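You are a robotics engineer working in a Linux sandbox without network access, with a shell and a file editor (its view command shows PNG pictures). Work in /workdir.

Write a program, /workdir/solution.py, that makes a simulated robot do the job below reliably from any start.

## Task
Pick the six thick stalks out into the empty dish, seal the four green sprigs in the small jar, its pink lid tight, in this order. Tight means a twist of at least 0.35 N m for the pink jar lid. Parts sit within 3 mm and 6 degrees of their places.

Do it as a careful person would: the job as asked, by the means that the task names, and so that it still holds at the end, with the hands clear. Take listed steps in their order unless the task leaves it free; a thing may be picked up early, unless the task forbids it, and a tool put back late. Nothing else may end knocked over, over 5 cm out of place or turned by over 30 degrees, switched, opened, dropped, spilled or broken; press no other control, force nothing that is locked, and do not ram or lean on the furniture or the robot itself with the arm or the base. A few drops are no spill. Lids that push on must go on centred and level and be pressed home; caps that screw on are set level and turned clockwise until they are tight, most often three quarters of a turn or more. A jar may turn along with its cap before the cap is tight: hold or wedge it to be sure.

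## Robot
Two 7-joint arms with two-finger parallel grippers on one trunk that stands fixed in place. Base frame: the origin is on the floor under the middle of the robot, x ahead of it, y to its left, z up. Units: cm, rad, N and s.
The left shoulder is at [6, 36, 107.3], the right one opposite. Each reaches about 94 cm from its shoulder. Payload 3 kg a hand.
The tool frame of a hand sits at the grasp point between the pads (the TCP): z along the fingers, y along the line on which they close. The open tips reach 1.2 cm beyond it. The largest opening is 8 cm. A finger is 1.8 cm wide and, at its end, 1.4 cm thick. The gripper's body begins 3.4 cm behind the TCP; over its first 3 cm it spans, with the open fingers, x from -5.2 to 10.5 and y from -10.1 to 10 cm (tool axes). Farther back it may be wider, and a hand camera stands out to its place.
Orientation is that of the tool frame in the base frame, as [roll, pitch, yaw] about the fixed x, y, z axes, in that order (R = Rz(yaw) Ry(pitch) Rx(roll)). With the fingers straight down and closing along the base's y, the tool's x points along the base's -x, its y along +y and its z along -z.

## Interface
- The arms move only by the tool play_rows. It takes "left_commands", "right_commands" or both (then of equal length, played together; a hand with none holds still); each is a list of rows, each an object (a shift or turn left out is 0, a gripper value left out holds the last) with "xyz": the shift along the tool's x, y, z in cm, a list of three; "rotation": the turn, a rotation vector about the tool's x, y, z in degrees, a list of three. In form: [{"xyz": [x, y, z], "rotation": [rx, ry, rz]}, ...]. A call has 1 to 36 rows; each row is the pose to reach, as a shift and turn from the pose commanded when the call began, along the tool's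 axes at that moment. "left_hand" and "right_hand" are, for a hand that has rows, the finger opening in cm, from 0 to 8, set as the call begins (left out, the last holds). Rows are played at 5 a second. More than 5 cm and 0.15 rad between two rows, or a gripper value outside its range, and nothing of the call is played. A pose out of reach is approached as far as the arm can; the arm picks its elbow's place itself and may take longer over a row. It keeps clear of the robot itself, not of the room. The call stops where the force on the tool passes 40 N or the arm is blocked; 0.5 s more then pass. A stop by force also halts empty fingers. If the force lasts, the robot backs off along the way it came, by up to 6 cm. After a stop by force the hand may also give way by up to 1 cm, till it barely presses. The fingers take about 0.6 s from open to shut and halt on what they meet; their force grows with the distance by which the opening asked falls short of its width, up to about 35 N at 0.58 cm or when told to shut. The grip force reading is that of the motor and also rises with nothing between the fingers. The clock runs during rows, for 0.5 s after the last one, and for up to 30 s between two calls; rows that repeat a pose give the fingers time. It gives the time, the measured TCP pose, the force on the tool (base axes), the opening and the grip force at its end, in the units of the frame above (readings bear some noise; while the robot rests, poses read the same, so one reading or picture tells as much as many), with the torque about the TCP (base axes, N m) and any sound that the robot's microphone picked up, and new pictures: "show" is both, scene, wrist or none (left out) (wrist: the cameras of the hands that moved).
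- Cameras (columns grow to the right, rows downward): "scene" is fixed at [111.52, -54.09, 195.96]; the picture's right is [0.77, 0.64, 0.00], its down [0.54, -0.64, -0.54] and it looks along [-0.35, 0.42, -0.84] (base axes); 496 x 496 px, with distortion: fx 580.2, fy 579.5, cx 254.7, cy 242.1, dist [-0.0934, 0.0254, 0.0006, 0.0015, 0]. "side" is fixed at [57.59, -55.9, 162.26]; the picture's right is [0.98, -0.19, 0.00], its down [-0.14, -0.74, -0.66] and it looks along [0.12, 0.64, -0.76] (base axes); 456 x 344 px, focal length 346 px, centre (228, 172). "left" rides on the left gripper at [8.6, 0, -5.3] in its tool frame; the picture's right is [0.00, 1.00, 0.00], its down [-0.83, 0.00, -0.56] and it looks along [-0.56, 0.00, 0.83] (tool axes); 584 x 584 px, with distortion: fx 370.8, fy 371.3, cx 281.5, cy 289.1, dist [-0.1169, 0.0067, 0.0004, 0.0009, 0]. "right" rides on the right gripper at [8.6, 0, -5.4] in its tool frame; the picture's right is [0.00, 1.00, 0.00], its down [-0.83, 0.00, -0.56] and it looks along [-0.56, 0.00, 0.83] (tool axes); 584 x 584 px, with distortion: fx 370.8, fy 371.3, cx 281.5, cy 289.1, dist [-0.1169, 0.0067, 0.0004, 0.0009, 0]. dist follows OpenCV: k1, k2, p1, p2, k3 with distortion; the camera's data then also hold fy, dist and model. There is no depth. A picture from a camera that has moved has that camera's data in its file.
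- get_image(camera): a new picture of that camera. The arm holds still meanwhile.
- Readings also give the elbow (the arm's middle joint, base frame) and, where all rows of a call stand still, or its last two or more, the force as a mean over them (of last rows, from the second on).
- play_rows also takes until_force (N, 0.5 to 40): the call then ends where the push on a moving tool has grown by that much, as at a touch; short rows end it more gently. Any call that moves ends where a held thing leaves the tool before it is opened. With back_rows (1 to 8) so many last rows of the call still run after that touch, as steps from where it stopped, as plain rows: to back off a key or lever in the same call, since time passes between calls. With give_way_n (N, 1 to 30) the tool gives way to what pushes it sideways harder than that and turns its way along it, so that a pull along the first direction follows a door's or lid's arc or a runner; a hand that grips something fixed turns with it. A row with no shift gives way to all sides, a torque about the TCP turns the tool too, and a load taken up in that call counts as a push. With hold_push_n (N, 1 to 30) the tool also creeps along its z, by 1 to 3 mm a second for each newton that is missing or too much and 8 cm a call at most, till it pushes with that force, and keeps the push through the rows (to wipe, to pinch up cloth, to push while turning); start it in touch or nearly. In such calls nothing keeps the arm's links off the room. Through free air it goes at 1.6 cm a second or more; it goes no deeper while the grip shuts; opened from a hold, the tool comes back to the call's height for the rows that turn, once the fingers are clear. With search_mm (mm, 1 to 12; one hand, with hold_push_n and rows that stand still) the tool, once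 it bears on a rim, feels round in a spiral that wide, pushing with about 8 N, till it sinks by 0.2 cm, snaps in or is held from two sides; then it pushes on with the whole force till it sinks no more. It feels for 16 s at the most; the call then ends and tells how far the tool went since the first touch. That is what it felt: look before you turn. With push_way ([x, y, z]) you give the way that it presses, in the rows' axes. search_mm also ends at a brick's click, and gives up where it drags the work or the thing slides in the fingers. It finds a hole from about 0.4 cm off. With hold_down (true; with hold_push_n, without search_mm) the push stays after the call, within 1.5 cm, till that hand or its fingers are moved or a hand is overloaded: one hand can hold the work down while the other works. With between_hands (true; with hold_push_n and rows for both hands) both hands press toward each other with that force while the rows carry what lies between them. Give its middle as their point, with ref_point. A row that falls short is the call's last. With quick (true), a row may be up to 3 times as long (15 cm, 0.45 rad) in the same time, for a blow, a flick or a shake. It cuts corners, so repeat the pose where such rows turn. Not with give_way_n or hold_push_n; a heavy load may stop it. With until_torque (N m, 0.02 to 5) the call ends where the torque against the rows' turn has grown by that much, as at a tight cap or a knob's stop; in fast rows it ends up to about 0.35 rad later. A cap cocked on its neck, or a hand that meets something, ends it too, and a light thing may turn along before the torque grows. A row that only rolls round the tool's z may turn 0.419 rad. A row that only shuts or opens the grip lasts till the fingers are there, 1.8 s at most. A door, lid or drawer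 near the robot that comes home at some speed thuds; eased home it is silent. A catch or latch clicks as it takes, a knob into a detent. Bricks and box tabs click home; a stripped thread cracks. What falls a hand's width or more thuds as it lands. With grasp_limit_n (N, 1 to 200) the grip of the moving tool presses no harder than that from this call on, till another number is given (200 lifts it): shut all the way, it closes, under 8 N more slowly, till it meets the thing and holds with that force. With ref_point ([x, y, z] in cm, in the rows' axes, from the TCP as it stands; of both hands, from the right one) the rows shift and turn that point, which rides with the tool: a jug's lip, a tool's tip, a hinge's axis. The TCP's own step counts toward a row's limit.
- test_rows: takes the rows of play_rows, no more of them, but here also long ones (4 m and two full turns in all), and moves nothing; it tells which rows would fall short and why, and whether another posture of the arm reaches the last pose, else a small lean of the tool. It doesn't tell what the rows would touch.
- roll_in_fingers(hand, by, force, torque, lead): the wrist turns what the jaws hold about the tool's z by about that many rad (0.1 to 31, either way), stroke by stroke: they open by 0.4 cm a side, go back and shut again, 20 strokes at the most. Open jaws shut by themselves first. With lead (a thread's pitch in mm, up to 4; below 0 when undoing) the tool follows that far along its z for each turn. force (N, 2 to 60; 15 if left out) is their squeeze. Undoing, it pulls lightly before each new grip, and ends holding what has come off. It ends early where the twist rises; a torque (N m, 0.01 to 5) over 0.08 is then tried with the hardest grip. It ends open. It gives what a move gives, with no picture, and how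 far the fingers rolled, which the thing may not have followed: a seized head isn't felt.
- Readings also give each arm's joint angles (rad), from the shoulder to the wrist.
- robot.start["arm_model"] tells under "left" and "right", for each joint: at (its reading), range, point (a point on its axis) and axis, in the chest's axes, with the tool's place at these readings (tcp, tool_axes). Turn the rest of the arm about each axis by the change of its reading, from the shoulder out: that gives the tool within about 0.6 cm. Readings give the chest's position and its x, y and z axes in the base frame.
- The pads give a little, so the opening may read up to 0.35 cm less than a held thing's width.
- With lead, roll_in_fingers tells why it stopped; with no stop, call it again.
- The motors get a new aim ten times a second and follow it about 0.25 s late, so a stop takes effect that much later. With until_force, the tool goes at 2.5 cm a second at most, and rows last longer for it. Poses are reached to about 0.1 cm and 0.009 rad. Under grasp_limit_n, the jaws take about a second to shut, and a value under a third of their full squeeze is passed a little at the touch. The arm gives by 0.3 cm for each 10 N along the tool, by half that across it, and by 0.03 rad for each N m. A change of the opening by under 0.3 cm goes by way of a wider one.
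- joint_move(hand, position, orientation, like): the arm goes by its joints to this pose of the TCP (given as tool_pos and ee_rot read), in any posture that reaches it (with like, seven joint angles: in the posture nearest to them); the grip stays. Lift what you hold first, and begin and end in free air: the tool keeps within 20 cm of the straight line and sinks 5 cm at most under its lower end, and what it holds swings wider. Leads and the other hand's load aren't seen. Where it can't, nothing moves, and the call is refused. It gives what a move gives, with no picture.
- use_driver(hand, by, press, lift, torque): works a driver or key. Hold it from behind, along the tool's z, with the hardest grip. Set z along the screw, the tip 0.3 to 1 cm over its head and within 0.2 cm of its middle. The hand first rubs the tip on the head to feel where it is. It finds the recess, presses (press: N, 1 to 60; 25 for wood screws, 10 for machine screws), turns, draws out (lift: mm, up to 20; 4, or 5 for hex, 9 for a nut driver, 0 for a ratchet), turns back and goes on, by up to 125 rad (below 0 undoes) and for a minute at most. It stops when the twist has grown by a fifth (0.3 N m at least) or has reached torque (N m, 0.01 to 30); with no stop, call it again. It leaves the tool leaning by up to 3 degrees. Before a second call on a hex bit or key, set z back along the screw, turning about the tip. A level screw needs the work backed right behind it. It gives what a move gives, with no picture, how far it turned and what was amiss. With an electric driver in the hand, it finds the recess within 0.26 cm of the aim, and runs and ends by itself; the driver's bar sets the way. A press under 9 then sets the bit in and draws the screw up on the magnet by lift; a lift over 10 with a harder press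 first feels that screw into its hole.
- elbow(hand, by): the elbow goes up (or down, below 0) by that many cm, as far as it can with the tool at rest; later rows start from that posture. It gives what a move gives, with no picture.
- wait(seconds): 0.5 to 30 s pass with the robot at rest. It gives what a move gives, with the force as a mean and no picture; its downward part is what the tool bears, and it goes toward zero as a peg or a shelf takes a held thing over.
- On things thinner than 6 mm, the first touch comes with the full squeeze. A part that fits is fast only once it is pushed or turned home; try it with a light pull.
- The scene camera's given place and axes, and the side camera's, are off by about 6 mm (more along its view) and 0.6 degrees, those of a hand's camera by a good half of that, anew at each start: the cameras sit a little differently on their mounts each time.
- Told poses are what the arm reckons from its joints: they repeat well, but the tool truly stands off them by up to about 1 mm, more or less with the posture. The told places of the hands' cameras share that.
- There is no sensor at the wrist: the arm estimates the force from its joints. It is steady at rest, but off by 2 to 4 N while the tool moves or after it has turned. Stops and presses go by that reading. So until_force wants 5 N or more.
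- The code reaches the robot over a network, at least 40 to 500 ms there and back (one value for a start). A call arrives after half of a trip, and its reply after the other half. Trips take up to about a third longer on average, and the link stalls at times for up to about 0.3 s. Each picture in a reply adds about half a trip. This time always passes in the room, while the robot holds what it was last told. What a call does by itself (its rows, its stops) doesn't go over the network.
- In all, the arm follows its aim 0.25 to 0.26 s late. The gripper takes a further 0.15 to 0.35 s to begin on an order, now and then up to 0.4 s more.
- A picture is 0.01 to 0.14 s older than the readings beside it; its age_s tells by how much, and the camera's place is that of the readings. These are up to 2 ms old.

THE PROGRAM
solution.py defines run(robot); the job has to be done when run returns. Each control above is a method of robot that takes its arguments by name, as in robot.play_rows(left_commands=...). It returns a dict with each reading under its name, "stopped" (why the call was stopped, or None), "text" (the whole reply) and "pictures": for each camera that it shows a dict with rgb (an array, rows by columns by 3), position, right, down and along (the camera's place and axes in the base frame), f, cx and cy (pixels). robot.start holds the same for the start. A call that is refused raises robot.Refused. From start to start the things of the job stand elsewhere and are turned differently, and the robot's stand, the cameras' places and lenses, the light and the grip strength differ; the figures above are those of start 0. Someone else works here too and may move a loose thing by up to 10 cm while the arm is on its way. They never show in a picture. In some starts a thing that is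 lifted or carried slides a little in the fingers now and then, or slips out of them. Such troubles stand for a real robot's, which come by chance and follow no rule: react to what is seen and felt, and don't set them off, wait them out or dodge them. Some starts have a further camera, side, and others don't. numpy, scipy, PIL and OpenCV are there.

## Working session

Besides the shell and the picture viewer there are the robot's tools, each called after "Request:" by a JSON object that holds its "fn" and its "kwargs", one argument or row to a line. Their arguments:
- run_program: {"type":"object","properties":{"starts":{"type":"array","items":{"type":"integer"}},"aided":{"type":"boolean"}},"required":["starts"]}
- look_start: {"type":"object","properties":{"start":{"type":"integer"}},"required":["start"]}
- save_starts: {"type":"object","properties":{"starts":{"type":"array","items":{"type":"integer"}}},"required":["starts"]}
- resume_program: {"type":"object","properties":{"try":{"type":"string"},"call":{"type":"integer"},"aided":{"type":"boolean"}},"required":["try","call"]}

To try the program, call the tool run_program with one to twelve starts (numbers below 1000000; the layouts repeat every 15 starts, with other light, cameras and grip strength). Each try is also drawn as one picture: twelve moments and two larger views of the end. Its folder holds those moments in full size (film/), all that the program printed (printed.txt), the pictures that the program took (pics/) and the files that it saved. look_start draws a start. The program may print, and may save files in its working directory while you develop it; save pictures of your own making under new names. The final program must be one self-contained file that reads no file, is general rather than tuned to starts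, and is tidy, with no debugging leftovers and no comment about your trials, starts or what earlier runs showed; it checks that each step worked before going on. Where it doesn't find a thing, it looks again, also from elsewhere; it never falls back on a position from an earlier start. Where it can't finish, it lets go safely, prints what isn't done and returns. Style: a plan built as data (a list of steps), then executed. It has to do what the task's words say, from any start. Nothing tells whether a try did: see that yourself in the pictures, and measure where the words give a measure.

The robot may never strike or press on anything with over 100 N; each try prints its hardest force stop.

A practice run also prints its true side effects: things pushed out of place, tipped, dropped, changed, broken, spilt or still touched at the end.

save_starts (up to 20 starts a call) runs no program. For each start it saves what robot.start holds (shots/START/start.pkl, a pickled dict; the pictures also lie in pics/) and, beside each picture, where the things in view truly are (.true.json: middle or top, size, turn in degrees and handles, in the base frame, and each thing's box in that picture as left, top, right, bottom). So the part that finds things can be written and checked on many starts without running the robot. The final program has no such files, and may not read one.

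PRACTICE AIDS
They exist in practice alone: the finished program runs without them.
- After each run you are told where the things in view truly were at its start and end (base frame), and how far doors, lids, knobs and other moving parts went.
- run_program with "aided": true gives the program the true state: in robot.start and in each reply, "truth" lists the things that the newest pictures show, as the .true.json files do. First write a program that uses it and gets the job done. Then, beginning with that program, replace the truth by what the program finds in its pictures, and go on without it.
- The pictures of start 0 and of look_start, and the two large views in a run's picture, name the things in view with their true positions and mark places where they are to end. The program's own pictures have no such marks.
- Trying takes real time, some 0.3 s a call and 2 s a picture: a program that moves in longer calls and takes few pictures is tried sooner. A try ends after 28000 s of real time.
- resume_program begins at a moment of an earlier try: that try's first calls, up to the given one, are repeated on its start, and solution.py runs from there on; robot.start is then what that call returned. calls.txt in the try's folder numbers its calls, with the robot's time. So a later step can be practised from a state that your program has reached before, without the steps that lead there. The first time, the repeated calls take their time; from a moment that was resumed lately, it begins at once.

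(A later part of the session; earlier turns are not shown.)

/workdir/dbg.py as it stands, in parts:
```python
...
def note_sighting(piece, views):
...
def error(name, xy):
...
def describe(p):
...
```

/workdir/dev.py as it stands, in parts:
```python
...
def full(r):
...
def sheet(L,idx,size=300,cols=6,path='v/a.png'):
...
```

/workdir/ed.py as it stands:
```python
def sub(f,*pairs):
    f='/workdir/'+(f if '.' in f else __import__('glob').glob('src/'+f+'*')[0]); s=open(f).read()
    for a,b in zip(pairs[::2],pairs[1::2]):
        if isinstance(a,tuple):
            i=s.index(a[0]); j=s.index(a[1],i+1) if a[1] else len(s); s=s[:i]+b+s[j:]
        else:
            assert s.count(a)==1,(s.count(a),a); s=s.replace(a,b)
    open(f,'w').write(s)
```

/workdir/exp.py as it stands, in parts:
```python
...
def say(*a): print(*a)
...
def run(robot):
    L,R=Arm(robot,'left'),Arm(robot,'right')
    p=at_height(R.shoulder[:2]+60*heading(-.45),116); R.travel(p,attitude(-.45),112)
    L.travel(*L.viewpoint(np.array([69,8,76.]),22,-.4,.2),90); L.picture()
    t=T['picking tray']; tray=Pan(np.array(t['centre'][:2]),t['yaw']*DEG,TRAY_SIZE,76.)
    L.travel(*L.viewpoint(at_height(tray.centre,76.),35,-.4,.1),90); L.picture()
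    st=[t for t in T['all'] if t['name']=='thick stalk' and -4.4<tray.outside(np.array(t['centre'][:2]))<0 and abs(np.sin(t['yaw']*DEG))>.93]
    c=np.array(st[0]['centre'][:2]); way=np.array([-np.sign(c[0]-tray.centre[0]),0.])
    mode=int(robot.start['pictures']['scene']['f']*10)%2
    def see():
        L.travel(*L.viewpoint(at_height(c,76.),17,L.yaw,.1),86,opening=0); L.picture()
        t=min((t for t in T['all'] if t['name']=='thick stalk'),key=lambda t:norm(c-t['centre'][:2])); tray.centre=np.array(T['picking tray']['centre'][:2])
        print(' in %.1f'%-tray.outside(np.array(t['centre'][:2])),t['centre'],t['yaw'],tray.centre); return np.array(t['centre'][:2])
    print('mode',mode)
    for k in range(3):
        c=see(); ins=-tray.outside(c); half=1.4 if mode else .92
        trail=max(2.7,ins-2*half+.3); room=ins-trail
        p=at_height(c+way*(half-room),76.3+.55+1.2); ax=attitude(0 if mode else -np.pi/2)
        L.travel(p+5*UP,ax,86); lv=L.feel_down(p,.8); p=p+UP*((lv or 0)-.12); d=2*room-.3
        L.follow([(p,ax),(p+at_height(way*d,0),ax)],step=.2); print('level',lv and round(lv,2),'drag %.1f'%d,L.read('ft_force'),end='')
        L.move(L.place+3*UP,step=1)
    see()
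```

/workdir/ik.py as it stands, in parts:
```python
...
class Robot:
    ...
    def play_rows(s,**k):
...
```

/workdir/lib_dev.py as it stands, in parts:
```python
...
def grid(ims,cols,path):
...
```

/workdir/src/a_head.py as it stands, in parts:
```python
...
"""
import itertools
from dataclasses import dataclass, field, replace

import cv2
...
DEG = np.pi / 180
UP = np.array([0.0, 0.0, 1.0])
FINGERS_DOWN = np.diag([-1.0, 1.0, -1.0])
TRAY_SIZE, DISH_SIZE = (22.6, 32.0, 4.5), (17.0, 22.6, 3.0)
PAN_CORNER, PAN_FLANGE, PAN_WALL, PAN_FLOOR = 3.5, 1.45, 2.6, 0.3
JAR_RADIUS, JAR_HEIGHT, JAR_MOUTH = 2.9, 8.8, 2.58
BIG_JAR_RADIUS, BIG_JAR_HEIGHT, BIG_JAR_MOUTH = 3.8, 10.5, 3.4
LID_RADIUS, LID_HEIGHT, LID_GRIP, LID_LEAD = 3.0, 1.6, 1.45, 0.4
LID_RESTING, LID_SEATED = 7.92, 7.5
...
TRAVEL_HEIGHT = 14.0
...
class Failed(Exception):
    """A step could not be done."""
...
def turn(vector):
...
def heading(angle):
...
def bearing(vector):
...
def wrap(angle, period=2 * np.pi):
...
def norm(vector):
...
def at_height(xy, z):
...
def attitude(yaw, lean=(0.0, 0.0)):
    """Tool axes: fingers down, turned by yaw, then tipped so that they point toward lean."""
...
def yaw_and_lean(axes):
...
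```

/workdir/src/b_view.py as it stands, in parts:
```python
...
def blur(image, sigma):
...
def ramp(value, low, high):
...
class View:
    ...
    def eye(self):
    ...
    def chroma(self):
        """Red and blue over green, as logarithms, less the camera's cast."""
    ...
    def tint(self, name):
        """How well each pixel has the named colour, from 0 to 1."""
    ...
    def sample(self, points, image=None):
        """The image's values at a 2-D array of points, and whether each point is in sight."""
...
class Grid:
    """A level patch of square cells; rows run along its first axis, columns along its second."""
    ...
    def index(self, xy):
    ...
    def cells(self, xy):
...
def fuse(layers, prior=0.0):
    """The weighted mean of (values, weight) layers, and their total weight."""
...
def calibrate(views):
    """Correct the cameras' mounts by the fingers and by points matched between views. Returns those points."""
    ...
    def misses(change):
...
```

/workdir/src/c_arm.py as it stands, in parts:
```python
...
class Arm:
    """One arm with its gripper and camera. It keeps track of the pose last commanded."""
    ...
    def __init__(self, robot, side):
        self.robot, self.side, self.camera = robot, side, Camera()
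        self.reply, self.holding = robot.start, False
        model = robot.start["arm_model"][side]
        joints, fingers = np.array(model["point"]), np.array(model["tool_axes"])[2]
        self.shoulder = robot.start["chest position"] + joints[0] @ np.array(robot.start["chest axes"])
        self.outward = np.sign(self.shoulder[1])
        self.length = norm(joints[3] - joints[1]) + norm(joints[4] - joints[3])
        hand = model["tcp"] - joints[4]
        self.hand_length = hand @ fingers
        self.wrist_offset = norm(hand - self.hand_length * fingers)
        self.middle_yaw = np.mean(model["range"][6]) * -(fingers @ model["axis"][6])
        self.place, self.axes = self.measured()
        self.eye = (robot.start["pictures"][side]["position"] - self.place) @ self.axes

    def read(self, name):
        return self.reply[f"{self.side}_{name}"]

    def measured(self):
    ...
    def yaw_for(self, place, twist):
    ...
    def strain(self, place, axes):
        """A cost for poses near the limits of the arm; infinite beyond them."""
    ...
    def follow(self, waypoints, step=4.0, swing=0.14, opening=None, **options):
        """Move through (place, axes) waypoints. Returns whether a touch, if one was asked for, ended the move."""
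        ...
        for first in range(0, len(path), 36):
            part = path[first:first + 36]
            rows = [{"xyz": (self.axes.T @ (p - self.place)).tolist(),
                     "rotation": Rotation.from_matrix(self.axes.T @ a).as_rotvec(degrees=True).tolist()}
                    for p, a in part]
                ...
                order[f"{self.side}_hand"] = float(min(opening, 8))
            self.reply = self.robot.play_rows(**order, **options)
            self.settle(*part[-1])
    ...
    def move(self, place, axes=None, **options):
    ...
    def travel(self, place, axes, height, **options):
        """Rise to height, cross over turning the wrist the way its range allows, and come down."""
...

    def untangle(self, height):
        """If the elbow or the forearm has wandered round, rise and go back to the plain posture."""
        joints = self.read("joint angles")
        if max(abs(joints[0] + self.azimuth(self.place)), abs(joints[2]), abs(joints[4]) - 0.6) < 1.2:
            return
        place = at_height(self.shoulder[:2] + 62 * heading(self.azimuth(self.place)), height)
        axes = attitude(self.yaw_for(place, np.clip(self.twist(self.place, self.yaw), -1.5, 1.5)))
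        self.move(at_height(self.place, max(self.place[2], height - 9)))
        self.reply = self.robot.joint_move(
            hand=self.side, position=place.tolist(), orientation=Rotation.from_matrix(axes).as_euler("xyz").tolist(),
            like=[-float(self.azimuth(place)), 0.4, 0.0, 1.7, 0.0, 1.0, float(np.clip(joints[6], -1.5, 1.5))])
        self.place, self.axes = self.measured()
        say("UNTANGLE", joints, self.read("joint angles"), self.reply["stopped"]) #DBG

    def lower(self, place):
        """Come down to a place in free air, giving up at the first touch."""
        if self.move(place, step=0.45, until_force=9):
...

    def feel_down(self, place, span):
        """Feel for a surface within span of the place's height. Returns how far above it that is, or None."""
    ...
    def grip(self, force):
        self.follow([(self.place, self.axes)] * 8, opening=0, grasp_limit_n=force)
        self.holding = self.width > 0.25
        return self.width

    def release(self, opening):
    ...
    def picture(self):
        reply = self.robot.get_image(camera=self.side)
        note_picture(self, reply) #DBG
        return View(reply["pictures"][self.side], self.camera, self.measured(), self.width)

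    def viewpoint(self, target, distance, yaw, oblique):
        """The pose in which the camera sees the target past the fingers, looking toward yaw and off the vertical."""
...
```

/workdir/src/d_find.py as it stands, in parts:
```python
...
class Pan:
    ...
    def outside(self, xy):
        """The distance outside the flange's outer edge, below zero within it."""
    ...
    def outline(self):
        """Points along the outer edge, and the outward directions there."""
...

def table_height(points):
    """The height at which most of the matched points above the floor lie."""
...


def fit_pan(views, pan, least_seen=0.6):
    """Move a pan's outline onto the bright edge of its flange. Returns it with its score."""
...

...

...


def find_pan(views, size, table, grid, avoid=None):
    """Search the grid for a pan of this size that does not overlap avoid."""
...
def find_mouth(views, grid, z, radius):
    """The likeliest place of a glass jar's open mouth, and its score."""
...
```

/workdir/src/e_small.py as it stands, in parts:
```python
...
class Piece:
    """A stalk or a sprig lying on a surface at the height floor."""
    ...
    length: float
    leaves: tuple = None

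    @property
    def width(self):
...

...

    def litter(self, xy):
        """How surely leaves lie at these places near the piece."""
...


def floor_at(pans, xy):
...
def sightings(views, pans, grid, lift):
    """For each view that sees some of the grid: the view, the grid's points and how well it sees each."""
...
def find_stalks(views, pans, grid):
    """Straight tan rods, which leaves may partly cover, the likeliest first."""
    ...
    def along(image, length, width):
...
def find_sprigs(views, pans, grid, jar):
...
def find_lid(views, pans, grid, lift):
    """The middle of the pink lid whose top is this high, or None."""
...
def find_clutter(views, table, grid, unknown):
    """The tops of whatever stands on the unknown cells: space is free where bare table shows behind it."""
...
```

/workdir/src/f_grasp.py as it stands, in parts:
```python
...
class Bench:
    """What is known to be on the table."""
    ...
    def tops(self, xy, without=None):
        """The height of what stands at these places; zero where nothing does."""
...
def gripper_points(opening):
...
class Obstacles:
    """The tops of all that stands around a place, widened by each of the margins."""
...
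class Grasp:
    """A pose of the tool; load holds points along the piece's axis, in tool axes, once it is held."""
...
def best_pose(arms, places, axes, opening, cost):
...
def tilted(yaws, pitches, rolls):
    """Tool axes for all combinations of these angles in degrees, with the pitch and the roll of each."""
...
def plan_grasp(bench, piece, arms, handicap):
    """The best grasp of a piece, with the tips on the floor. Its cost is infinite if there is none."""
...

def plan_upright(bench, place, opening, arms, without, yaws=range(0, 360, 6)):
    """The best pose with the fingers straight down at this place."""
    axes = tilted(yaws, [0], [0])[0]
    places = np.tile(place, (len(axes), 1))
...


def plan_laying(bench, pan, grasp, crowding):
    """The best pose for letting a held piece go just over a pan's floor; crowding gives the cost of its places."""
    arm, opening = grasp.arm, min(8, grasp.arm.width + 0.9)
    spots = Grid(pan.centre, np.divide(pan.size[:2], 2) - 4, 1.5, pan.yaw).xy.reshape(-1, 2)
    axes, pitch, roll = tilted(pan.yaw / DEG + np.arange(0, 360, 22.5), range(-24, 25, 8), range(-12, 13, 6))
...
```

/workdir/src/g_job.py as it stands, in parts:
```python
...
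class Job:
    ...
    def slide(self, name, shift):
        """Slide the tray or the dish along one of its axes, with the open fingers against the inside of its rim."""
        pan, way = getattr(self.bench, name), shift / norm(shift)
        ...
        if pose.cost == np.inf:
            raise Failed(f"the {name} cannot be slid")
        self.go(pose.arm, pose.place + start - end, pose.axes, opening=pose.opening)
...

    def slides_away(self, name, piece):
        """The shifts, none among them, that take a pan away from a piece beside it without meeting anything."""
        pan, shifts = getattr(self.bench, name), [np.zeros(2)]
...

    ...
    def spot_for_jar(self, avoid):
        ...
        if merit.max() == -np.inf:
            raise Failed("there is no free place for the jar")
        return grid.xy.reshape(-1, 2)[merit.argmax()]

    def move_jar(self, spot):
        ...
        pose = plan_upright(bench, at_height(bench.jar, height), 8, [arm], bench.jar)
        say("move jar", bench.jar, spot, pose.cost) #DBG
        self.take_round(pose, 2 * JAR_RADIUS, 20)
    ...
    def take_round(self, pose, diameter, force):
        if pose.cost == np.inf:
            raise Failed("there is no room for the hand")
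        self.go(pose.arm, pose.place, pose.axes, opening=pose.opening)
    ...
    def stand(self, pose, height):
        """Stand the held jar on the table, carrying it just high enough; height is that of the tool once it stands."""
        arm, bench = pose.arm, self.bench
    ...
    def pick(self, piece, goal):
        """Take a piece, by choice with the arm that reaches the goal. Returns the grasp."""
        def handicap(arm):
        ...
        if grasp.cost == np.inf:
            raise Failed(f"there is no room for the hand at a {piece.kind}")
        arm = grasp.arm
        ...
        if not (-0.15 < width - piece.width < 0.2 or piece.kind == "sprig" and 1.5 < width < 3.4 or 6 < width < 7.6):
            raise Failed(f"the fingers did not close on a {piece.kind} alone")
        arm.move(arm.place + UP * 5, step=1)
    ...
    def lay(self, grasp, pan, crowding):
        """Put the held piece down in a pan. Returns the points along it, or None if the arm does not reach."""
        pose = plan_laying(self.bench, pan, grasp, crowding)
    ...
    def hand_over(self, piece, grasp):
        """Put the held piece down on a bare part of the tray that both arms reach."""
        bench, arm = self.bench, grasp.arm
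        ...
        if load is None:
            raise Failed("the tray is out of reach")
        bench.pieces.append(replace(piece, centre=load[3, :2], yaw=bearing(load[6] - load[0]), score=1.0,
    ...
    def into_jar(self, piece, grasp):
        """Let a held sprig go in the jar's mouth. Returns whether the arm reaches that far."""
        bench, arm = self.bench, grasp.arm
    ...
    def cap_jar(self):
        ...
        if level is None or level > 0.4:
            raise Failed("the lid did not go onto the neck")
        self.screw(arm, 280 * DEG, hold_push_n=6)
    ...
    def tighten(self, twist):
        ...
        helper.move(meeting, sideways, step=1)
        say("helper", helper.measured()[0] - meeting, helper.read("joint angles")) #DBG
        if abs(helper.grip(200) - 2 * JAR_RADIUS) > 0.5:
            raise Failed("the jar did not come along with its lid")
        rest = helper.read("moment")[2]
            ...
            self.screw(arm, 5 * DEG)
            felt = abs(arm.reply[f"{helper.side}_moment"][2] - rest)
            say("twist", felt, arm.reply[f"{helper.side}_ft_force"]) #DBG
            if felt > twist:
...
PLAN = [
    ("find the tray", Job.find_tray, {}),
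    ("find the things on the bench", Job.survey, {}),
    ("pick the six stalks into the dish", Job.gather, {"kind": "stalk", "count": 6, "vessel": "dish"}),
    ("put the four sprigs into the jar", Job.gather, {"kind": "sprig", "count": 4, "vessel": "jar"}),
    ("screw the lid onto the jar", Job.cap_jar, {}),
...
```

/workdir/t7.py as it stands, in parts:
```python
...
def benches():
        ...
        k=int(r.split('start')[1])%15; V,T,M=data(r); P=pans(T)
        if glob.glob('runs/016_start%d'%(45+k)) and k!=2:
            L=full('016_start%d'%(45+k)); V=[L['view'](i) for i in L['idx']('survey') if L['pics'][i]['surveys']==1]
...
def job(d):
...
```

```bash
cd /workdir
cat > t8.py <<'E'
from t7 import *
d=benches()[7]; j=job(d); b=j.bench
p=min(b.pieces,key=lambda p:norm(p.centre-(82.8,1.1)))
g=Grid((80,0),22,.08); t=np.maximum(b.tops(g.xy)-76,0); L=full('016_start52'); V=[L['view'](i) for i in L['idx']('survey') if L['pics'][i]['surveys']==1]
v=min(V,key=lambda v:norm(v.eye[:2]-(90,0)))
grid([cv2.applyColorMap(np.uint8(t*25),cv2.COLORMAP_JET)[...,::-1],v.sample(at_height(g.xy,76))[0]],2,'v/a.png')
print(np.unique(b.clutter[1]))
for cl in (1,0):
  for s in (0,1.2,2.2,3.2,4.5,6):
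    bb=replace(b,tray=replace(b.tray,centre=b.tray.centre-(s,0)),clutter=(b.clutter[0],b.clutter[1]*cl))
    print(cl,s,*[plan_grasp(bb,p,[a],lambda a:0).dbg for a in j.arms])
E
python t8.py
```

```text
[ 0.  77.8 78.  78.3 78.8 79.3 87. ]
1 0 l sh-2.4/0.0 sk-60 lean[-6.  7.] w5.6 cinf r sh-2.4/0.0 sk-60 lean[-6.  7.] w5.6 cinf
1 1.2 l sh-1.6/0.0 sk45 lean[12.  3.] w4.1 c5.3 r sh-2.4/0.0 sk-60 lean[-6.  7.] w5.6 cinf
1 2.2 l sh-1.6/0.0 sk45 lean[12.  3.] w4.1 c5.3 r sh-2.4/0.0 sk-60 lean[-6.  7.] w5.6 cinf
1 3.2 l sh-1.6/0.0 sk45 lean[12.  3.] w4.1 c5.3 r sh-2.4/0.0 sk-60 lean[-6.  7.] w5.6 cinf
1 4.5 l sh-1.6/0.0 sk15 lean[-18.  -3.] w2.1 c3.2 r sh-2.4/0.0 sk-60 lean[-6.  7.] w5.6 cinf
1 6 l sh-2.4/0.0 sk15 lean[-18.  -3.] w2.1 c1.7 r sh-2.4/0.0 sk-60 lean[-6.  7.] w5.6 cinf
0 0 l sh-2.4/0.0 sk-60 lean[-6.  7.] w5.6 cinf r sh-2.4/0.0 sk-60 lean[-6.  7.] w5.6 cinf
0 1.2 l sh-2.4/0.0 sk45 lean[12.  3.] w4.1 c3.8 r sh-2.4/0.0 sk-60 lean[-6.  7.] w5.6 cinf
0 2.2 l sh-2.4/0.0 sk45 lean[12.  3.] w4.1 c3.8 r sh-2.4/0.0 sk-60 lean[-6.  7.] w5.6 cinf
0 3.2 l sh-2.4/0.0 sk45 lean[12.  3.] w4.1 c3.8 r sh-2.4/0.0 sk-60 lean[-6.  7.] w5.6 cinf
0 4.5 l sh-1.6/0.0 sk45 lean[12.  0.] w4.1 c3.0 r sh-2.4/0.0 sk-60 lean[-6.  7.] w5.6 cinf
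0 6 l sh-2.4/0.0 sk15 lean[-18.  -3.] w2.1 c1.7 r sh-2.4/0.0 sk-60 lean[-6.  7.] w5.6 cinf
```

View /workdir/v/a.png

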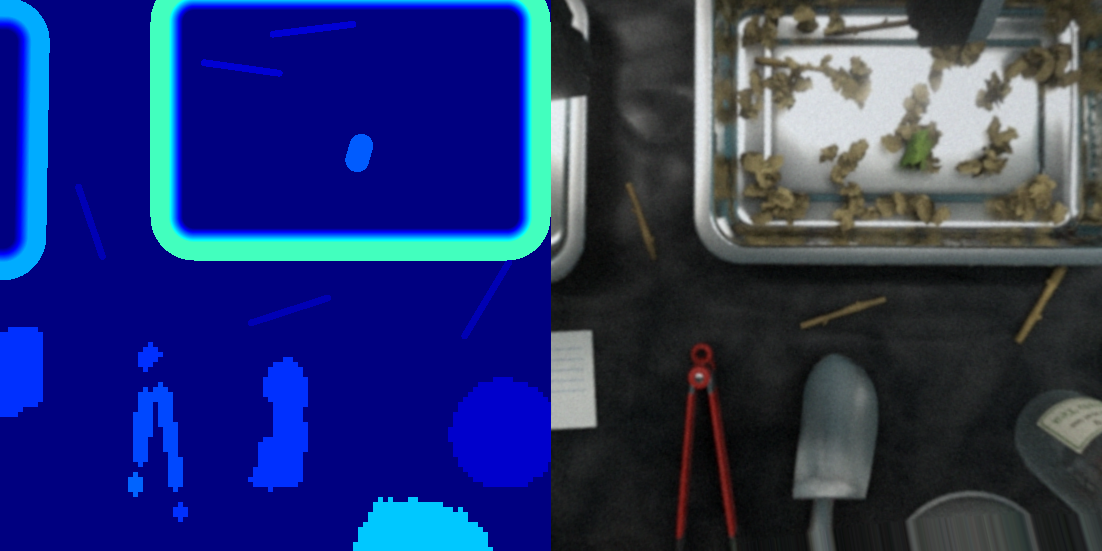

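```bash
cd /workdir; grep -v "jar \[\|UNTANGLE\|  lay\| dish \[" runs/016_start46/log.txt | cut -c1-150 | head -75; grep -h -B1 "SETBACK no" runs/016_start*/log.txt | grep -v "^--" | cut -c1-80 | head -40
```

```text
  72 lid [64.13 30.74] 0.64
  72 st0.99@69.6,-11.3(-0.1,0.10,0) st0.97@81.3,35.7(-0.1,0.03,0) st0.93@74.4,26.5(0.0,-0.08,-1) st0.92@54.6,3.1(0.1,0.02,0) st0.50@63.9,-0.2(0.0,-0.0
  72 PIECE 0 st0.99@69.6,-11.3(-0.1,0.10,0)
  96    tray [67.65  5.91] -0.01 0.86
  96   sight st0.99@69.6,-11.2(-0.1,0.04,0)
  96   plan r sh0.0/-0.6 sk90 lean[-6.  0.] w8.0 c4.4
  96 slide tray [0.  3.2] 0.20
 138    tray [67.72  8.9 ] -0.01 0.89
 138   sight st0.96@69.6,-11.3(-0.1,0.10,0)
 138   plan r sh-0.8/0.0 sk0 lean[0. 0.] w1.6 c0.3
 150   sight st0.72@68.9,-11.3(0.6,0.04,0)
 156   touch 0.02
 160   width 0.52
 163 STOP right stopped in row 3 (right hand): the held thing left the tool; the commanded pose is now the measured one [ 68.84 -11.44  87.6 ] 0.00
 163 SETBACK the load slipped out of the fingers
 165 slide tray [-0.   -2.99] 0.00
 184 PIECE 0 st0.97@81.3,35.7(-0.1,0.03,0)
 196   sight st1.00@81.3,35.8(-0.0,0.03,0)
 196   plan l sh0.0/0.0 sk15 lean[6. 0.] w2.1 c0.8
 204   sight st0.97@81.4,35.8(-0.1,-0.03,0)
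 210   touch 0.05
 214   width 0.55
 219 STOP left stopped in row 13 (left hand): the held thing left the tool; the commanded pose is now the measured one [70.51 -0.72 93.72] 0.00
 219 TEXT left heard: thud go look
 219 SETBACK the load slipped out of the fingers
 222 PIECE 0 st0.93@74.4,26.5(0.0,-0.08,-1)
 233    tray [67.45  5.9 ] -0.18 0.85
 233   sight st0.94@74.3,26.4(0.1,-0.02,-1)
 233   plan l sh-2.4/0.0 sk-60 lean[-6.  7.] w5.6 cinf
 259 stand -0.03
 273    tray [67.48  5.91] 0.07 0.83
 273   sight st0.96@74.3,26.4(0.1,-0.02,-1)
 273   plan l sh0.0/0.0 sk0 lean[0. 0.] w1.6 c0.7
 285   sight st0.96@74.5,26.4(-0.1,-0.02,-1)
 292   touch 0.05
 295   width 0.59
 312 PIECE 1 st0.92@54.6,3.1(0.1,0.02,0)
 320    tray [67.62  5.88] -0.13 0.80
 320   sight st0.93@54.5,3.2(0.0,-0.10,0)
 320   plan r sh0.0/0.6 sk90 lean[ 6. -0.] w7.7 c5.4
 320 slide tray [ 3.2  -0.01] 0.35
 347    tray [70.71  5.94] -0.24 0.90
 347   sight st0.89@54.6,3.2(0.0,-0.04,0)
 347   plan r sh0.0/0.0 sk0 lean[0. 0.] w1.6 c0.2
 364   sight st0.95@54.5,3.2(0.0,-0.10,0)
 370   touch 0.04
 374   width 0.55
 393 slide tray [-3.09  0.01] 0.02
 414 PIECE 2 st0.50@64.0,0.0(0.0,-0.36,0)
 425   sight st0.69@63.7,-0.2(0.3,0.04,1)
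 425   plan r sh2.4/0.0 sk0 lean[0. 0.] w1.6 c1.2
 444   sight st0.61@64.1,-0.4(-0.1,0.10,1)
 450   touch 0.01
 454   width 0.52
 473 PIECE 3 st0.35@73.4,15.2(0.1,-0.28,3)
 493    tray [67.61  5.94] -0.03 0.73
 493   sight st0.53@73.6,15.3(-0.0,-0.10,0)
 493   plan l sh2.4/0.0 sk0 lean[0. 0.] w1.6 c2.1
 503   sight st0.51@73.8,15.4(-0.2,0.02,0)
 510   touch 0.05
 513   width 0.59
 605 lid [64.12 30.71] 0.67
 605 st0.96@70.2,-12.9(-0.1,0.03,0) st0.69@68.9,-5.4(-0.2,0.01,0) st0.11@67.7,-5.4(0.8,0.63,12) st0.08@64.0,13.7(none) st0.06@68.4,-4.9(0.4,-0.21,-14)
 605 PIECE 4 st0.69@68.9,-5.4(-0.2,0.01,0)
 630    tray [67.84  5.97] -0.01 0.81
 630   sight st0.73@68.9,-5.3(-0.2,-0.04,0)
 630   plan r sh2.4/0.0 sk0 lean[0. 0.] w1.6 c1.9
 646   sight st0.68@68.7,-5.4(-0.0,0.08,-2)
 652   touch 0.03
 656   width 0.52
 674 PIECE 5 st0.96@70.2,-12.9(-0.1,0.03,0)
 682    tray [67.8   5.55] -1.28 0.83
 682   sight st0.95@70.4,-13.1(-0.3,-0.03,0)
 682   plan r sh0.0/0.0 sk0 lean[-6.  0.] w1.6 c0.7
 690   sight st0.99@70.2,-12.9(-0.1,0.03,0)
 477    tray [67.57 10.91] -0.26 0.71
 477 SETBACK no stalk lies there
 468    tray [67.87  5.96] -0.74 0.67
 468 SETBACK no stalk lies there
 322 PIECE 4 st0.27@69.8,-0.5(0.2,0.34,10)
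 336 SETBACK no stalk lies there
1160    tray [67.41  5.96] 0.17 0.72
1160 SETBACK no stalk lies there
1264    tray [67.54  6.11] -0.20 0.77
1264 SETBACK no stalk lies there
 344   plan l sh2.4/0.0 sk-45 lean[-12.   0.] w4.1 c3.0
 355 SETBACK no stalk lies there
1258   plan l sh-2.4/0.0 sk15 lean[12.  0.] w2.1 c1.8
1271 SETBACK no stalk lies there
1390    tray [72.31 15.78] -0.80 0.75
1390 SETBACK no stalk lies there
 463    tray [67.27  6.25] -2.05 0.71
 463 SETBACK no stalk lies there
```

```bash
cd /workdir; grep -v "jar \[\|UNTANGLE\|  lay\| dish \[\|touch\|width" runs/016_start46/log.txt | cut -c1-110 | sed -n '/^ 7[0-9][0-9] /,$p' | head -32; grep -B6 "^ 355 SETBACK no\|^1271 SETBACK no" runs/016_start*/log.txt | cut -c15-120; grep -h "PIECE" runs/016_start*/log.txt | awk '{print $4}' | grep "st0.[0-4]" | tr '\n' ' '
```

```text
 716 PIECE 0 sp0.90@82.3,16.4(0.1,-0.03,-5)
 736    tray [67.66  5.65] -2.02 0.40
 736   sight sp0.91@82.3,16.5(0.0,-0.03,-1)
 736   plan l sh0.0/0.0 sk30 lean[0. 0.] w4.0 c1.4
 747   sight sp0.93@82.3,16.4(0.1,-0.04,-2)
 772 TEXT left heard: thud into_jar gather
 773 PIECE 1 sp0.88@62.5,40.3(-0.1,0.03,-3)
 782   sight sp0.92@62.5,40.3(-0.1,0.02,-5)
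 782   plan l sh0.0/0.0 sk0 lean[0. 0.] w2.8 c0.9
 789   sight sp0.92@62.5,40.3(-0.1,0.00,0)
 814 PIECE 2 sp0.87@56.8,23.9(-0.0,-0.07,-2)
 822    tray [67.88  6.87] -1.63 0.30
 822 SETBACK the tray has moved
 825 PIECE 2 sp0.87@67.4,39.8(-0.1,0.01,-1)
 835   sight sp0.92@67.5,39.8(-0.0,0.03,0)
 835   plan l sh0.0/0.0 sk0 lean[0. 0.] w3.4 c0.0
 845   sight sp0.93@67.4,39.8(-0.1,0.02,-5)
 943 lid [64.1  30.71] 0.69
 943 st0.08@64.1,10.7(none) st0.07@75.2,2.5(none) sp0.88@56.8,23.9(0.0,-0.05,-3)
 943 PIECE 3 sp0.88@56.8,23.9(0.0,-0.05,-3)
 970    tray [67.7   2.83] -2.18 0.94
 970   sight sp0.92@56.8,24.0(-0.0,-0.00,-2)
 970   plan l sh0.0/0.0 sk0 lean[-6.  0.] w3.4 c0.0
 983   sight sp0.91@56.8,24.0(0.0,0.01,-3)
1017 lid [64.1  30.76] 0.91
1017 err [ 0.   -0.04]
1056 lid on -0.02 [0.6, -1.2, -0.5]
1064 screwed [78.69 39.76 85.14] [0.1, 0.4, 5.5] [-0.67, 0.16, 0.39] 5.88
1080 screwed [78.73 39.84 84.72] [0.6, -0.7, 7.6] [-0.24, 0.1, 0.22] 5.85
1089 TEXT right right hand out of reach, approached as far as the arm can: row 11 (row 11: joint 5 at its end 
Stopped: the arm fell short. Not done: tighten the lid; take the hands away.
1091 TEXT left heard: thud let_go run
55/log.txt- 319   sight st0.77@86.5,12.7(0.0,0.17,0)
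55/log.txt- 319   plan l sh-2.4/0.0 sk-60 lean[-6.  7.] w5.6 cinf
55/log.txt- 319 slide tray [-3.2 -0. ] 0.01
55/log.txt- 344    tray [69.5  15.88] -0.24 0.95
55/log.txt- 344   sight st0.96@86.5,12.7(0.0,0.11,-2)
55/log.txt- 344   plan l sh2.4/0.0 sk-45 lean[-12.   0.] w4.1 c3.0
55/log.txt: 355 SETBACK no stalk lies there

55/log.txt-1225 lid [67.9  40.24] 0.70
55/log.txt-1225 st0.72@64.5,8.3(0.0,0.04,-1) st0.40@64.2,9.5(-1.0,-0.48,7) st0.20@63.9,8.0(0.5,-0.54,-16) 
55/log.txt-1225 big jar [97.72 28.42] 0.47
55/log.txt-1225 PIECE 5 st0.07@69.0,19.8(0.8,1.22,25)
55/log.txt-1258   sight st0.08@69.2,19.7(0.8,1.06,25)
55/log.txt-1258   plan l sh-2.4/0.0 sk15 lean[12.  0.] w2.1 c1.8
55/log.txt:1271 SETBACK no stalk lies there
st0.20@76.6,1.8(-0.2,0.08,0) st0.35@73.4,15.2(0.1,-0.28,3) st0.38@64.6,0.3(-0.0,-0.05,0) st0.32@73.0,20.3(0.2,0.41,-1) st0.23@74.7,11.6(-0.0,-0.07,3) st0.40@73.0,-2.6(-1.1,-0.42,-9) st0.34@73.6,-3.3(-0.3,0.02,2) st0.27@69.8,-0.5(0.2,0.34,10) st0.30@72.4,-4.6(-0.0,-0.01,-2) st0.23@62.3,16.9(0.1,0.01,0) st0.38@63.4,-2.5(-0.3,-0.07,0) st0.10@75.0,5.8(none) st0.08@75.0,5.8(none) st0.07@64.6,-5.2(2.1,1.64,-31) st0.45@75.1,1.6(0.0,-0.06,-1) st0.42@61.9,12.2(0.3,-0.12,-2) st0.37@64.2,9.4(-1.0,-0.69,7) st0.10@68.3,24.2(none) st0.07@69.0,19.8(0.8,1.22,25) st0.08@80.1,16.2(-0.2,0.37,-22) st0.43@74.5,12.9(2.1,-0.10,-9) st0.43@72.7,-1.8(-0.4,0.05,-6) st0.20@64.1,-2.9(none) 
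```

```bash
cd /workdir; cat > t8.py <<'E'
from dev import *
import re
ims=[]
for s in (45,46,48,49,51,52,53,55,56,57,59):
    ts=[int(l.split()[0]) for l in open('runs/016_start%d/log.txt'%s) if 'SETBACK no' in l]
    if not ts: continue
    L=full('016_start%d'%s)
    for t in ts:
        sg=min(L['sight'],key=lambda g:abs(L['pics'][g['views'][-1]]['clock']-t)); p=Piece(*sg['piece'])
        if p.score<.15: continue
        V=[L['view'](i) for i in sg['views']]; g=Grid(p.centre,7,.06,p.yaw); f=find_stalks(V,V[-1].pans,g); maps,best=find_stalks.dbg
        K=V[-1].l['known']['thick stalk']; T=[k for k in V[0].l['truth']+V[1].l['truth'] if k['name']=='thick stalk']
        print(s,t,p.centre,round(p.yaw/DEG),round(p.score,2),[(x.centre,round(x.yaw/DEG),round(x.score,2)) for x in f[:3]])
        row=[v.sample(at_height(g.xy,p.floor+.27))[0] for v in (V[0],V[1],V[-1])]+[np.uint8(np.dstack([maps[...,0],maps[...,0],best*3]).clip(0,1)*255)]
        for k in T:
            for e in(-1,1): cv2.circle(row[-1],tuple(np.int32(g.index(k['centre'][:2]+e*3.5*heading(k['yaw']*DEG)))[::-1].tolist()),3,(255,0,0),-1)
        ims.append(np.hstack(row))
grid(ims,2,'v/a.png')
E
python t8.py
```

```text
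48 477 [74.67 11.6 ] 111 0.23 []
49 468 [73.58 -3.34] 102 0.34 []
51 336 [69.83 -0.45] 12 0.27 [(array([72.48, -4.51]), 159, 0.43)]
55 355 [86.46 12.7 ] 225 0.96 [(array([85.95, 12.1 ]), -135, 0.27)]
56 463 [74.45 12.91] 93 0.43 []
```

View /workdir/v/a.png

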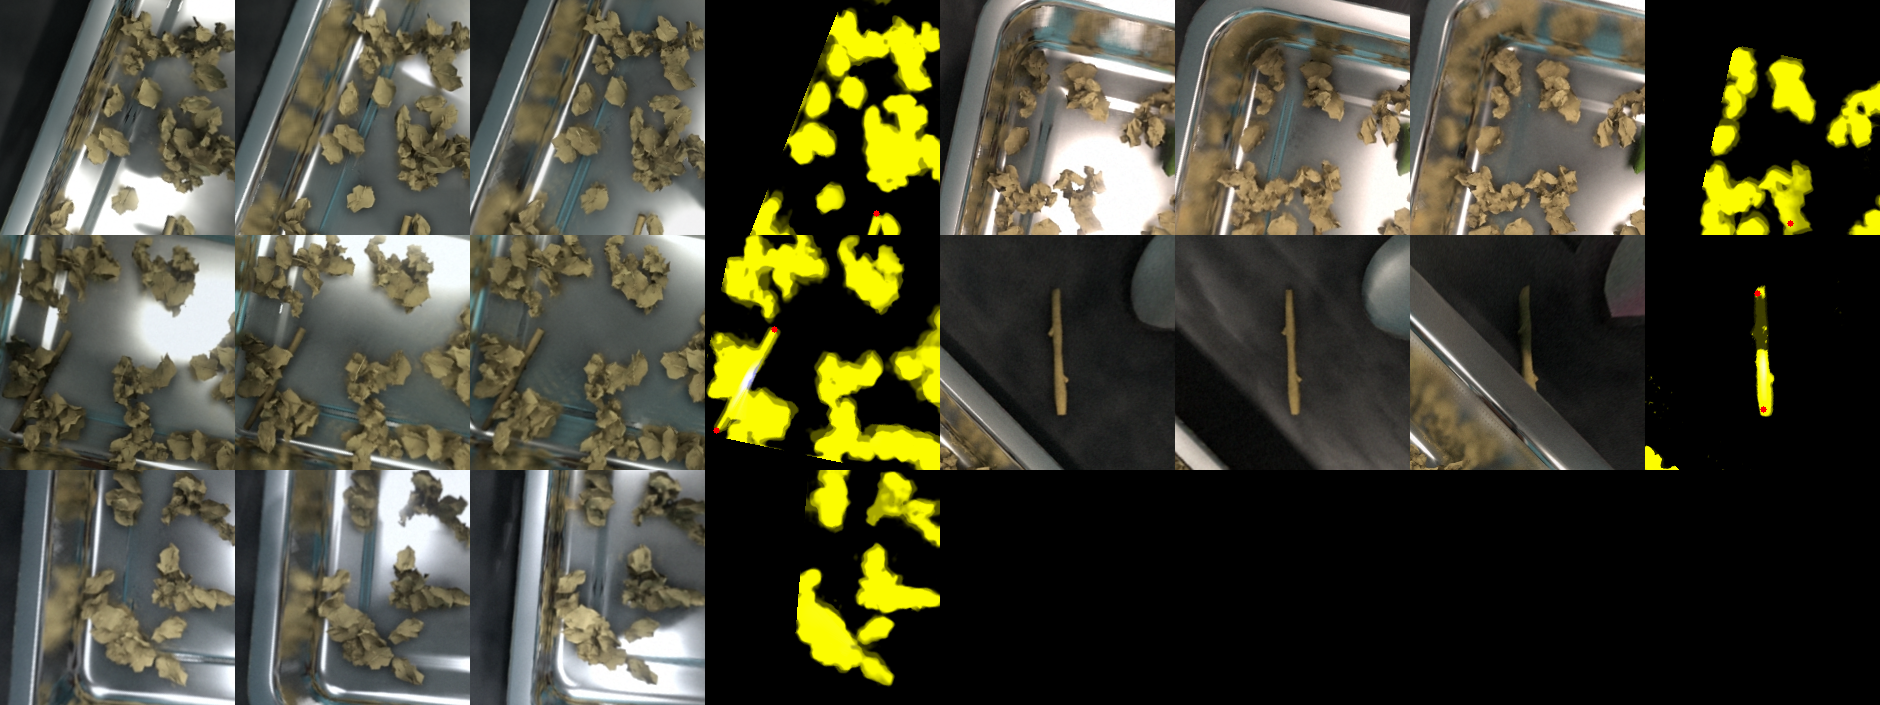

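```bash
cd /workdir; cat > t8.py <<'E'
from dev import *
for s in (47,45,46,48,49,51,52,53,55,56,57,59):
    L=full('016_start%d'%s); V=[L['view'](i) for i in L['idx']('find_tray')][:4]
    P=calibrate(V); t=table_height(P); p=t and find_pan(V,TRAY_SIZE,t,Grid((55,0),(55,95),.3)); print(s,len(P),(abs(P[:,2]-76)<.6).sum(),t,p and (p.centre,p.score))
    if s==47: sheet(L,range(5),360,5); print(np.histogram(P[:,2],np.arange(70,95))[0])
E
python t8.py
```

```text
47 18 5 91.01544669608113 None
[0 0 0 0 0 4 1 1 1 0 0 0 0 0 0 0 0 0 0 0 2 6 0 0]
45 21 8 76.09374170245147 (array([72.37,  5.86]), np.float64(0.6269705106404296))
46 43 10 76.7098327518571 None
48 52 5 77.55844508086388 None
49 36 15 76.23180095929607 (array([67.54,  6.15]), np.float64(0.4809922136985497))
51 44 18 76.25785024750326 (array([67.52,  5.87]), np.float64(0.5708033715764025))
52 40 12 76.61520837857785 (array([67.39,  5.88]), np.float64(0.4526960568921843))
53 23 9 76.1660125685293 (array([67.01,  5.3 ]), np.float64(0.6994527327295273))
55 59 18 76.58092394289889 (array([72.38, 15.81]), np.float64(0.6185104517288066))
56 72 15 76.55704604804829 (array([67.32,  5.95]), np.float64(0.6166879504603267))
57 47 6 76.69514679895497 (array([67.36,  6.08]), np.float64(0.4889587643986894))
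59 47 24 76.2774913733582 (array([67.47,  6.08]), np.float64(0.6537948558863671))
```

View /workdir/v/a.png

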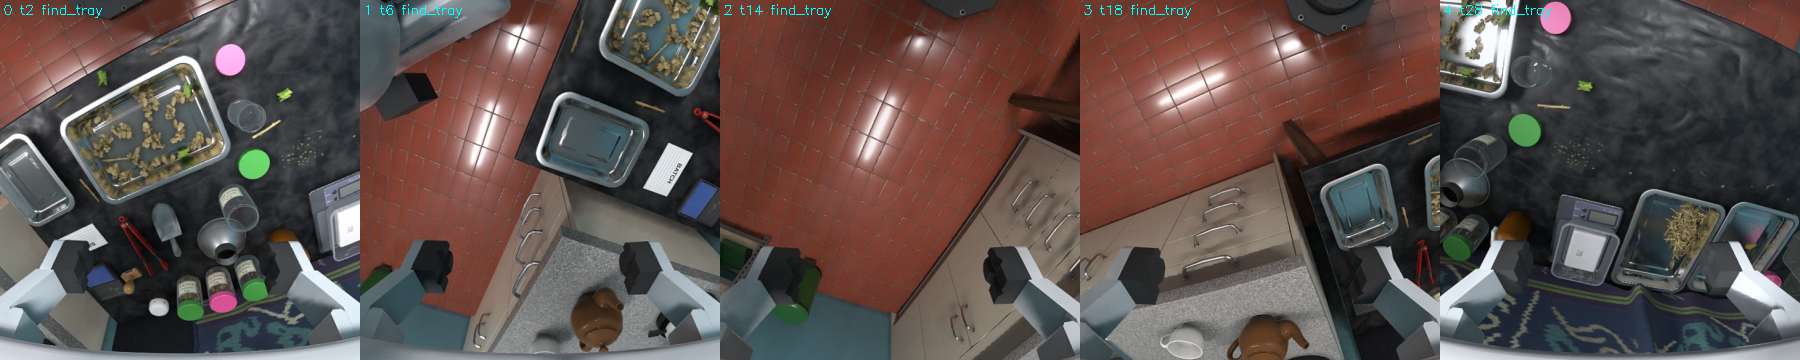

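```bash
cd /workdir; cp -r src src_016; cat > e1.py <<'E'
from ed import sub
sub('a','import itertools\n','import itertools\nfrom contextlib import suppress\n')
sub('c',
'''    def read(self, name):''','''    def call(self, control, **arguments):
        try:
            self.reply = getattr(self.robot, control)(**arguments)
        except self.robot.Refused as why:
            raise Failed(str(why)) from why

    def read(self, name):''',
'self.reply = self.robot.play_rows(**order, **options)','self.call("play_rows", **order, **options)',
'self.reply, self.holding = robot.start, False','self.reply, self.holding, self.taken_at = robot.start, False, None',
('    def untangle','    def lower'),
'''    def untangle(self, height):
        """If the elbow or the forearm has wandered round, rise and go back to the plain posture."""
        joints, azimuth = self.read("joint angles"), self.azimuth(self.place)
        if max(abs(joints[0] - azimuth * -self.outward), abs(joints[2]), abs(joints[4]) - 0.4) < 1.6:
            return
        place = at_height(self.shoulder[:2] + 66 * heading(azimuth), height)
        axes = attitude(self.yaw_for(place, np.clip(self.twist(self.place, self.yaw), -1.5, 1.5)))
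        self.move(at_height(self.place, max(self.place[2], height - 5)))
        with suppress(Failed):
            self.call("joint_move", hand=self.side, position=place.tolist(),
                      orientation=Rotation.from_matrix(axes).as_euler("xyz").tolist(),
                      like=[float(azimuth * -self.outward), 0.5, 0, 1.6, 0, 1, float(np.clip(joints[6], -1.5, 1.5))])
        self.place, self.axes = self.measured()
        say("UNTANGLE", joints, self.read("joint angles"), self.reply["stopped"], self.holding) #DBG

''',
'''        self.holding = self.width > 0.25
''','''        self.holding, self.taken_at = self.width > 0.25, (self.place, self.axes)
''',
'''        reply = self.robot.get_image(camera=self.side)
''','''        reply = self.robot.get_image(camera=self.side)
''')
sub('d',('def table_height','def fit_pan'),
'''def surfaces(points):
    """The heights at which the matched points above the floor gather, the commonest first."""
    heights = points[points[:, 2] > 40, 2]
    while len(heights) > 9:
        levels = np.arange(heights.min(), heights.max() + 0.02, 0.02)
        level = levels[np.exp(-((heights[:, None] - levels) / 0.2) ** 2).sum(0).argmax()]
        yield level
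        heights = heights[abs(heights - level) > 0.7]


''')
sub('e','''    leaves: tuple = None
''','''    leaves: tuple = None
    put_down: int = 0
''',
'''    def litter(self, xy):''','''    def matches(self, other):
        """Whether the other may be another sighting of this piece."""
        aligned = self.kind == "sprig" or abs(wrap(self.yaw - other.yaw, np.pi)) < 0.45
        return self.kind == other.kind and aligned and self.distance(other.centre) < 1.0

    def litter(self, xy):''')
sub('f','''def plan_upright(''','''def plan_drag(bench, piece, shift, arms):
    """The best pose for pressing on a piece with the shut fingertips and dragging it by shift."""
    obstacles, found = Obstacles(bench, piece.centre + shift / 2, piece), []
    axes, pitch, _ = tilted(piece.yaw / DEG + np.array([90, 270]), range(-15, 16, 3), [0])
    steps = at_height(np.linspace(0, 1, 4)[:, None] * shift, 0)
    spine = at_height(piece.centre + np.linspace(-0.5, 0.5, 5)[:, None] * piece.length * heading(piece.yaw),
                      piece.floor + piece.width / 2)
    for k, aside in itertools.product((1, 2, 3) if piece.kind == "stalk" else (2,), (0, -0.4, 0.4, -0.75, 0.75)):
        places = spine[k] - axes @ (aside, 0, 1.2 + piece.width / 2)
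        tight = np.max([obstacles.cost(places + step, axes, 0, spine + step if step.any() else None)
                        for step in steps], 0)
        cost = 0.4 * tight + 0.4 * abs(k - 2) + 2 * aside ** 2 + (pitch / 12) ** 2
        found += [best_pose([arm], places, axes, 0, cost + 0.1 * arm.strain(places + steps[-1], axes)) for arm in arms]
    return min(found, key=lambda pose: pose.cost)


def plan_upright(''',
', without, yaws=range(0, 360, 6)):',', without):','tilted(yaws, [0], [0])[0]','tilted(range(0, 360, 6), [0], [0])[0]',
'np.divide(pan.size[:2], 2) - 4, 1.5, pan.yaw)','np.divide(pan.size[:2], 2) - 4.7, 1.1, pan.yaw)')
E
python e1.py; python - <<'E'
import pickle,numpy as np
S=pickle.load(open('/workdir/shots/0/start.pkl','rb'))
print(S['arm_model']['left']['axis'],S['arm_model']['left']['range'])
E
cat > src/g_look.py <<'E'


# ---------------------------------------------------------------- looking the bench over

# First views from high up: (reach from the shoulder, degrees outward), in rounds.
OVERVIEW = [[(42, 20), (48, 2), (55, -12), (61, -23)], [(50, 55), (55, 35), (61, 18)], [(40, -35), (50, -35), (61, -5)]]
# Views of the bench: (beyond the tray's middle, to its left, distance, turn of the hand, slant), angles in degrees.
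SURVEY = ([(-8, left, 30, 0, 12) for left in (-30, -10, 10, 30)] + [(22, left, 32, 0, 28) for left in (30, 16, 2, -14)]
          + [(0, left, 20, 80, 15) for left in (-7, 7)] + [(13, left, 33, 165, -6) for left in (30, 10, -10, -30)]
          + [(0, left, 20, 165, 8) for left in (-7, 7)])
WIDER_SURVEY = [(beyond, left, 32, spin, 8) for left in (-44, 48) for beyond, spin in ((-6, 0), (8, 150))]


class Scout:
    """The robot's arms, and what their cameras have seen of the bench."""

    def __init__(self, robot):
        self.robot = robot
        self.arms = [Arm(robot, side) for side in ("left", "right")]
        self.out = list(self.arms)
        self.bench, self.surveys = None, 0

    @property
    def ceiling(self):
        return self.bench.table + TRAVEL_HEIGHT if self.bench else 0.0

    def nearest(self, xy):
        return min(self.arms, key=lambda arm: norm(xy[:2] - arm.shoulder[:2]))

    def use(self, *arms):
        """Park whichever arm is not wanted over the bench."""
        for arm in self.out:
            if arm not in arms:
                azimuth = arm.azimuth(self.bench.tray.centre) + arm.outward * 58 * DEG
                place = at_height(arm.shoulder[:2] + 61 * heading(azimuth), self.bench.table + 38)
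                arm.untangle(self.ceiling + 12)
                arm.travel(place, attitude(azimuth), place[2])
        self.out = list(arms)

    def go(self, arm, place, axes, **options):
        """Bring an arm over a place, no lower than the height at which it clears everything."""
        self.use(arm)
        arm.untangle(self.ceiling + 12)
        arm.travel(at_height(place, max(place[2], self.ceiling)), axes, self.ceiling, **options)

    def look(self, arm, target, distance, yaw, oblique, **options):
        self.go(arm, *arm.viewpoint(target, distance, yaw, oblique * DEG), **options)
        return arm.picture()

    def look_round(self, arm, target, distance, count=3):
        twists = np.linspace(-1, 1, count) * (count - 1) / count * np.pi
        return [self.look(arm, target, distance, arm.yaw_for(target, twist), 14)
                for twist in (twists if arm.twist(arm.place, arm.yaw) < 0 else -twists)]

    def find_tray(self):
        """Look the bench over from high up, which also gives the table's height."""
        views = []
        for stations in OVERVIEW:
            for arm in self.arms:
                for reach, azimuth in stations + [(35, 20)]:
                    way = heading(arm.outward * azimuth * DEG)
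                    place = arm.shoulder + at_height(reach * way, 13)
                    arm.travel(place, attitude(bearing(way), -10 * DEG * way), place[2], opening=8)
                    views += [arm.picture()] if reach > 35 else []
            for table in itertools.islice(surfaces(calibrate(views)), 4):
                tray = find_pan(views, TRAY_SIZE, table, Grid((55, 0), (55, 95), 0.3))
                say("first table", table, tray and (tray.centre, tray.score)) #DBG
                if tray:
                    self.bench = Bench(tray.facing(bearing(tray.centre)))
                    return
        raise Failed("the tray is not in sight")

    def survey(self):
        """Look at the whole bench from near and find everything anew. Each repeat looks wider and from elsewhere."""
        bench, again = self.bench, self.surveys
        self.surveys += 1
        middle = bench.tray.centre + min(again, 3) * heading(2.4 * again)
        views = []
        for arm in sorted(self.arms, key=lambda arm: arm not in self.out):
            for beyond, left, distance, spin, oblique in SURVEY + WIDER_SURVEY * (again > 0):
                xy = middle + np.dot((beyond, left), bench.tray.axes)
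                if self.nearest(xy) is arm:
                    yaw = arm.azimuth(xy) - arm.outward * spin * DEG + 0.4 * np.sin(2.4 * again)
                    views.append(self.look(arm, at_height(xy, bench.table), distance, yaw, oblique, opening=8))
        if bench.dish is None:
            self.tune_cameras(views)
        coarse, medium, fine = (Grid(bench.tray.centre + 2 * bench.tray.axes[0], (21 + 2 * min(again, 3), 54), cell,
                                     bench.tray.yaw) for cell in (0.3, 0.12, 0.08))
        tray = find_pan(views, TRAY_SIZE, bench.table, coarse)
        dish = tray and find_pan(views, DISH_SIZE, bench.table, coarse, tray)
        jar, score = find_mouth(views, medium, bench.table + JAR_HEIGHT, JAR_MOUTH)
        say("survey", again, "table", bench.table, "tray", tray and (tray.centre, tray.score), "dish", dish and (dish.centre, dish.score), "jar", jar, score) #DBG
        if not dish or score < 0.25:
            raise Failed("the tray, the dish or the jar is not in sight")
        bench.tray, bench.dish, bench.jar = tray.facing(bench.tray.yaw), dish, jar
        bench.lid = find_lid(views, bench.pans, medium, LID_HEIGHT)
        bench.pieces = self.loose("stalk", views, fine) + self.loose("sprig", views, medium)
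        say(" ".join(describe(p) for p in bench.pieces)) #DBG
        bench.clutter = self.map_clutter(views)

    def tune_cameras(self, views):
        """Refine the cameras' mounts and the table's height, and take the bare table as grey."""
        tray = self.bench.tray
        tray.table = next(surfaces(calibrate(views)), tray.table)
        around = Grid(tray.centre, (16, 30), 0.5, tray.yaw).xy
        around = at_height(around[tray.outside(around) > 3], tray.table)[None]
        for camera in {view.camera for view in views}:
            samples = [view.sample(around, view.chroma()) for view in views if view.camera is camera]
            camera.cast = camera.cast + np.median(np.concatenate([chroma[ok] for chroma, ok in samples]), 0)

    def map_clutter(self, views):
        """The tops of the things that are no part of the job. The open glass jar shows by its mouth alone."""
        bench, tray = self.bench, self.bench.tray
        grid = Grid(tray.centre + 10 * tray.axes[0], (26, 56), 0.4, tray.yaw)
        known = [(grid.xy - tray.centre) @ tray.axes[0] < -TRAY_SIZE[0] / 2]
        known += [pan.outside(grid.xy) < 1.5 for pan in bench.pans]
        known += [norm(grid.xy - centre) < 4 for centre in (bench.jar, bench.lid) if centre is not None]
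        known += [piece.distance(grid.xy) < piece.width / 2 + 1 for piece in bench.pieces if piece.score > 0.5]
        tops = find_clutter(views, bench.table, grid, ~np.any(known, 0))
        behind = Grid(tray.centre + 25 * tray.axes[0], (12, 40), 0.12, tray.yaw)
        glass, score = find_mouth(views, behind, bench.table + BIG_JAR_HEIGHT, BIG_JAR_MOUTH)
        say("big jar", glass, score) #DBG
        if score > 0.27:
            tops[norm(grid.xy - glass) < BIG_JAR_RADIUS + 0.6] = bench.table + BIG_JAR_HEIGHT + 0.5
        return grid, tops

    def loose(self, kind, views, grid):
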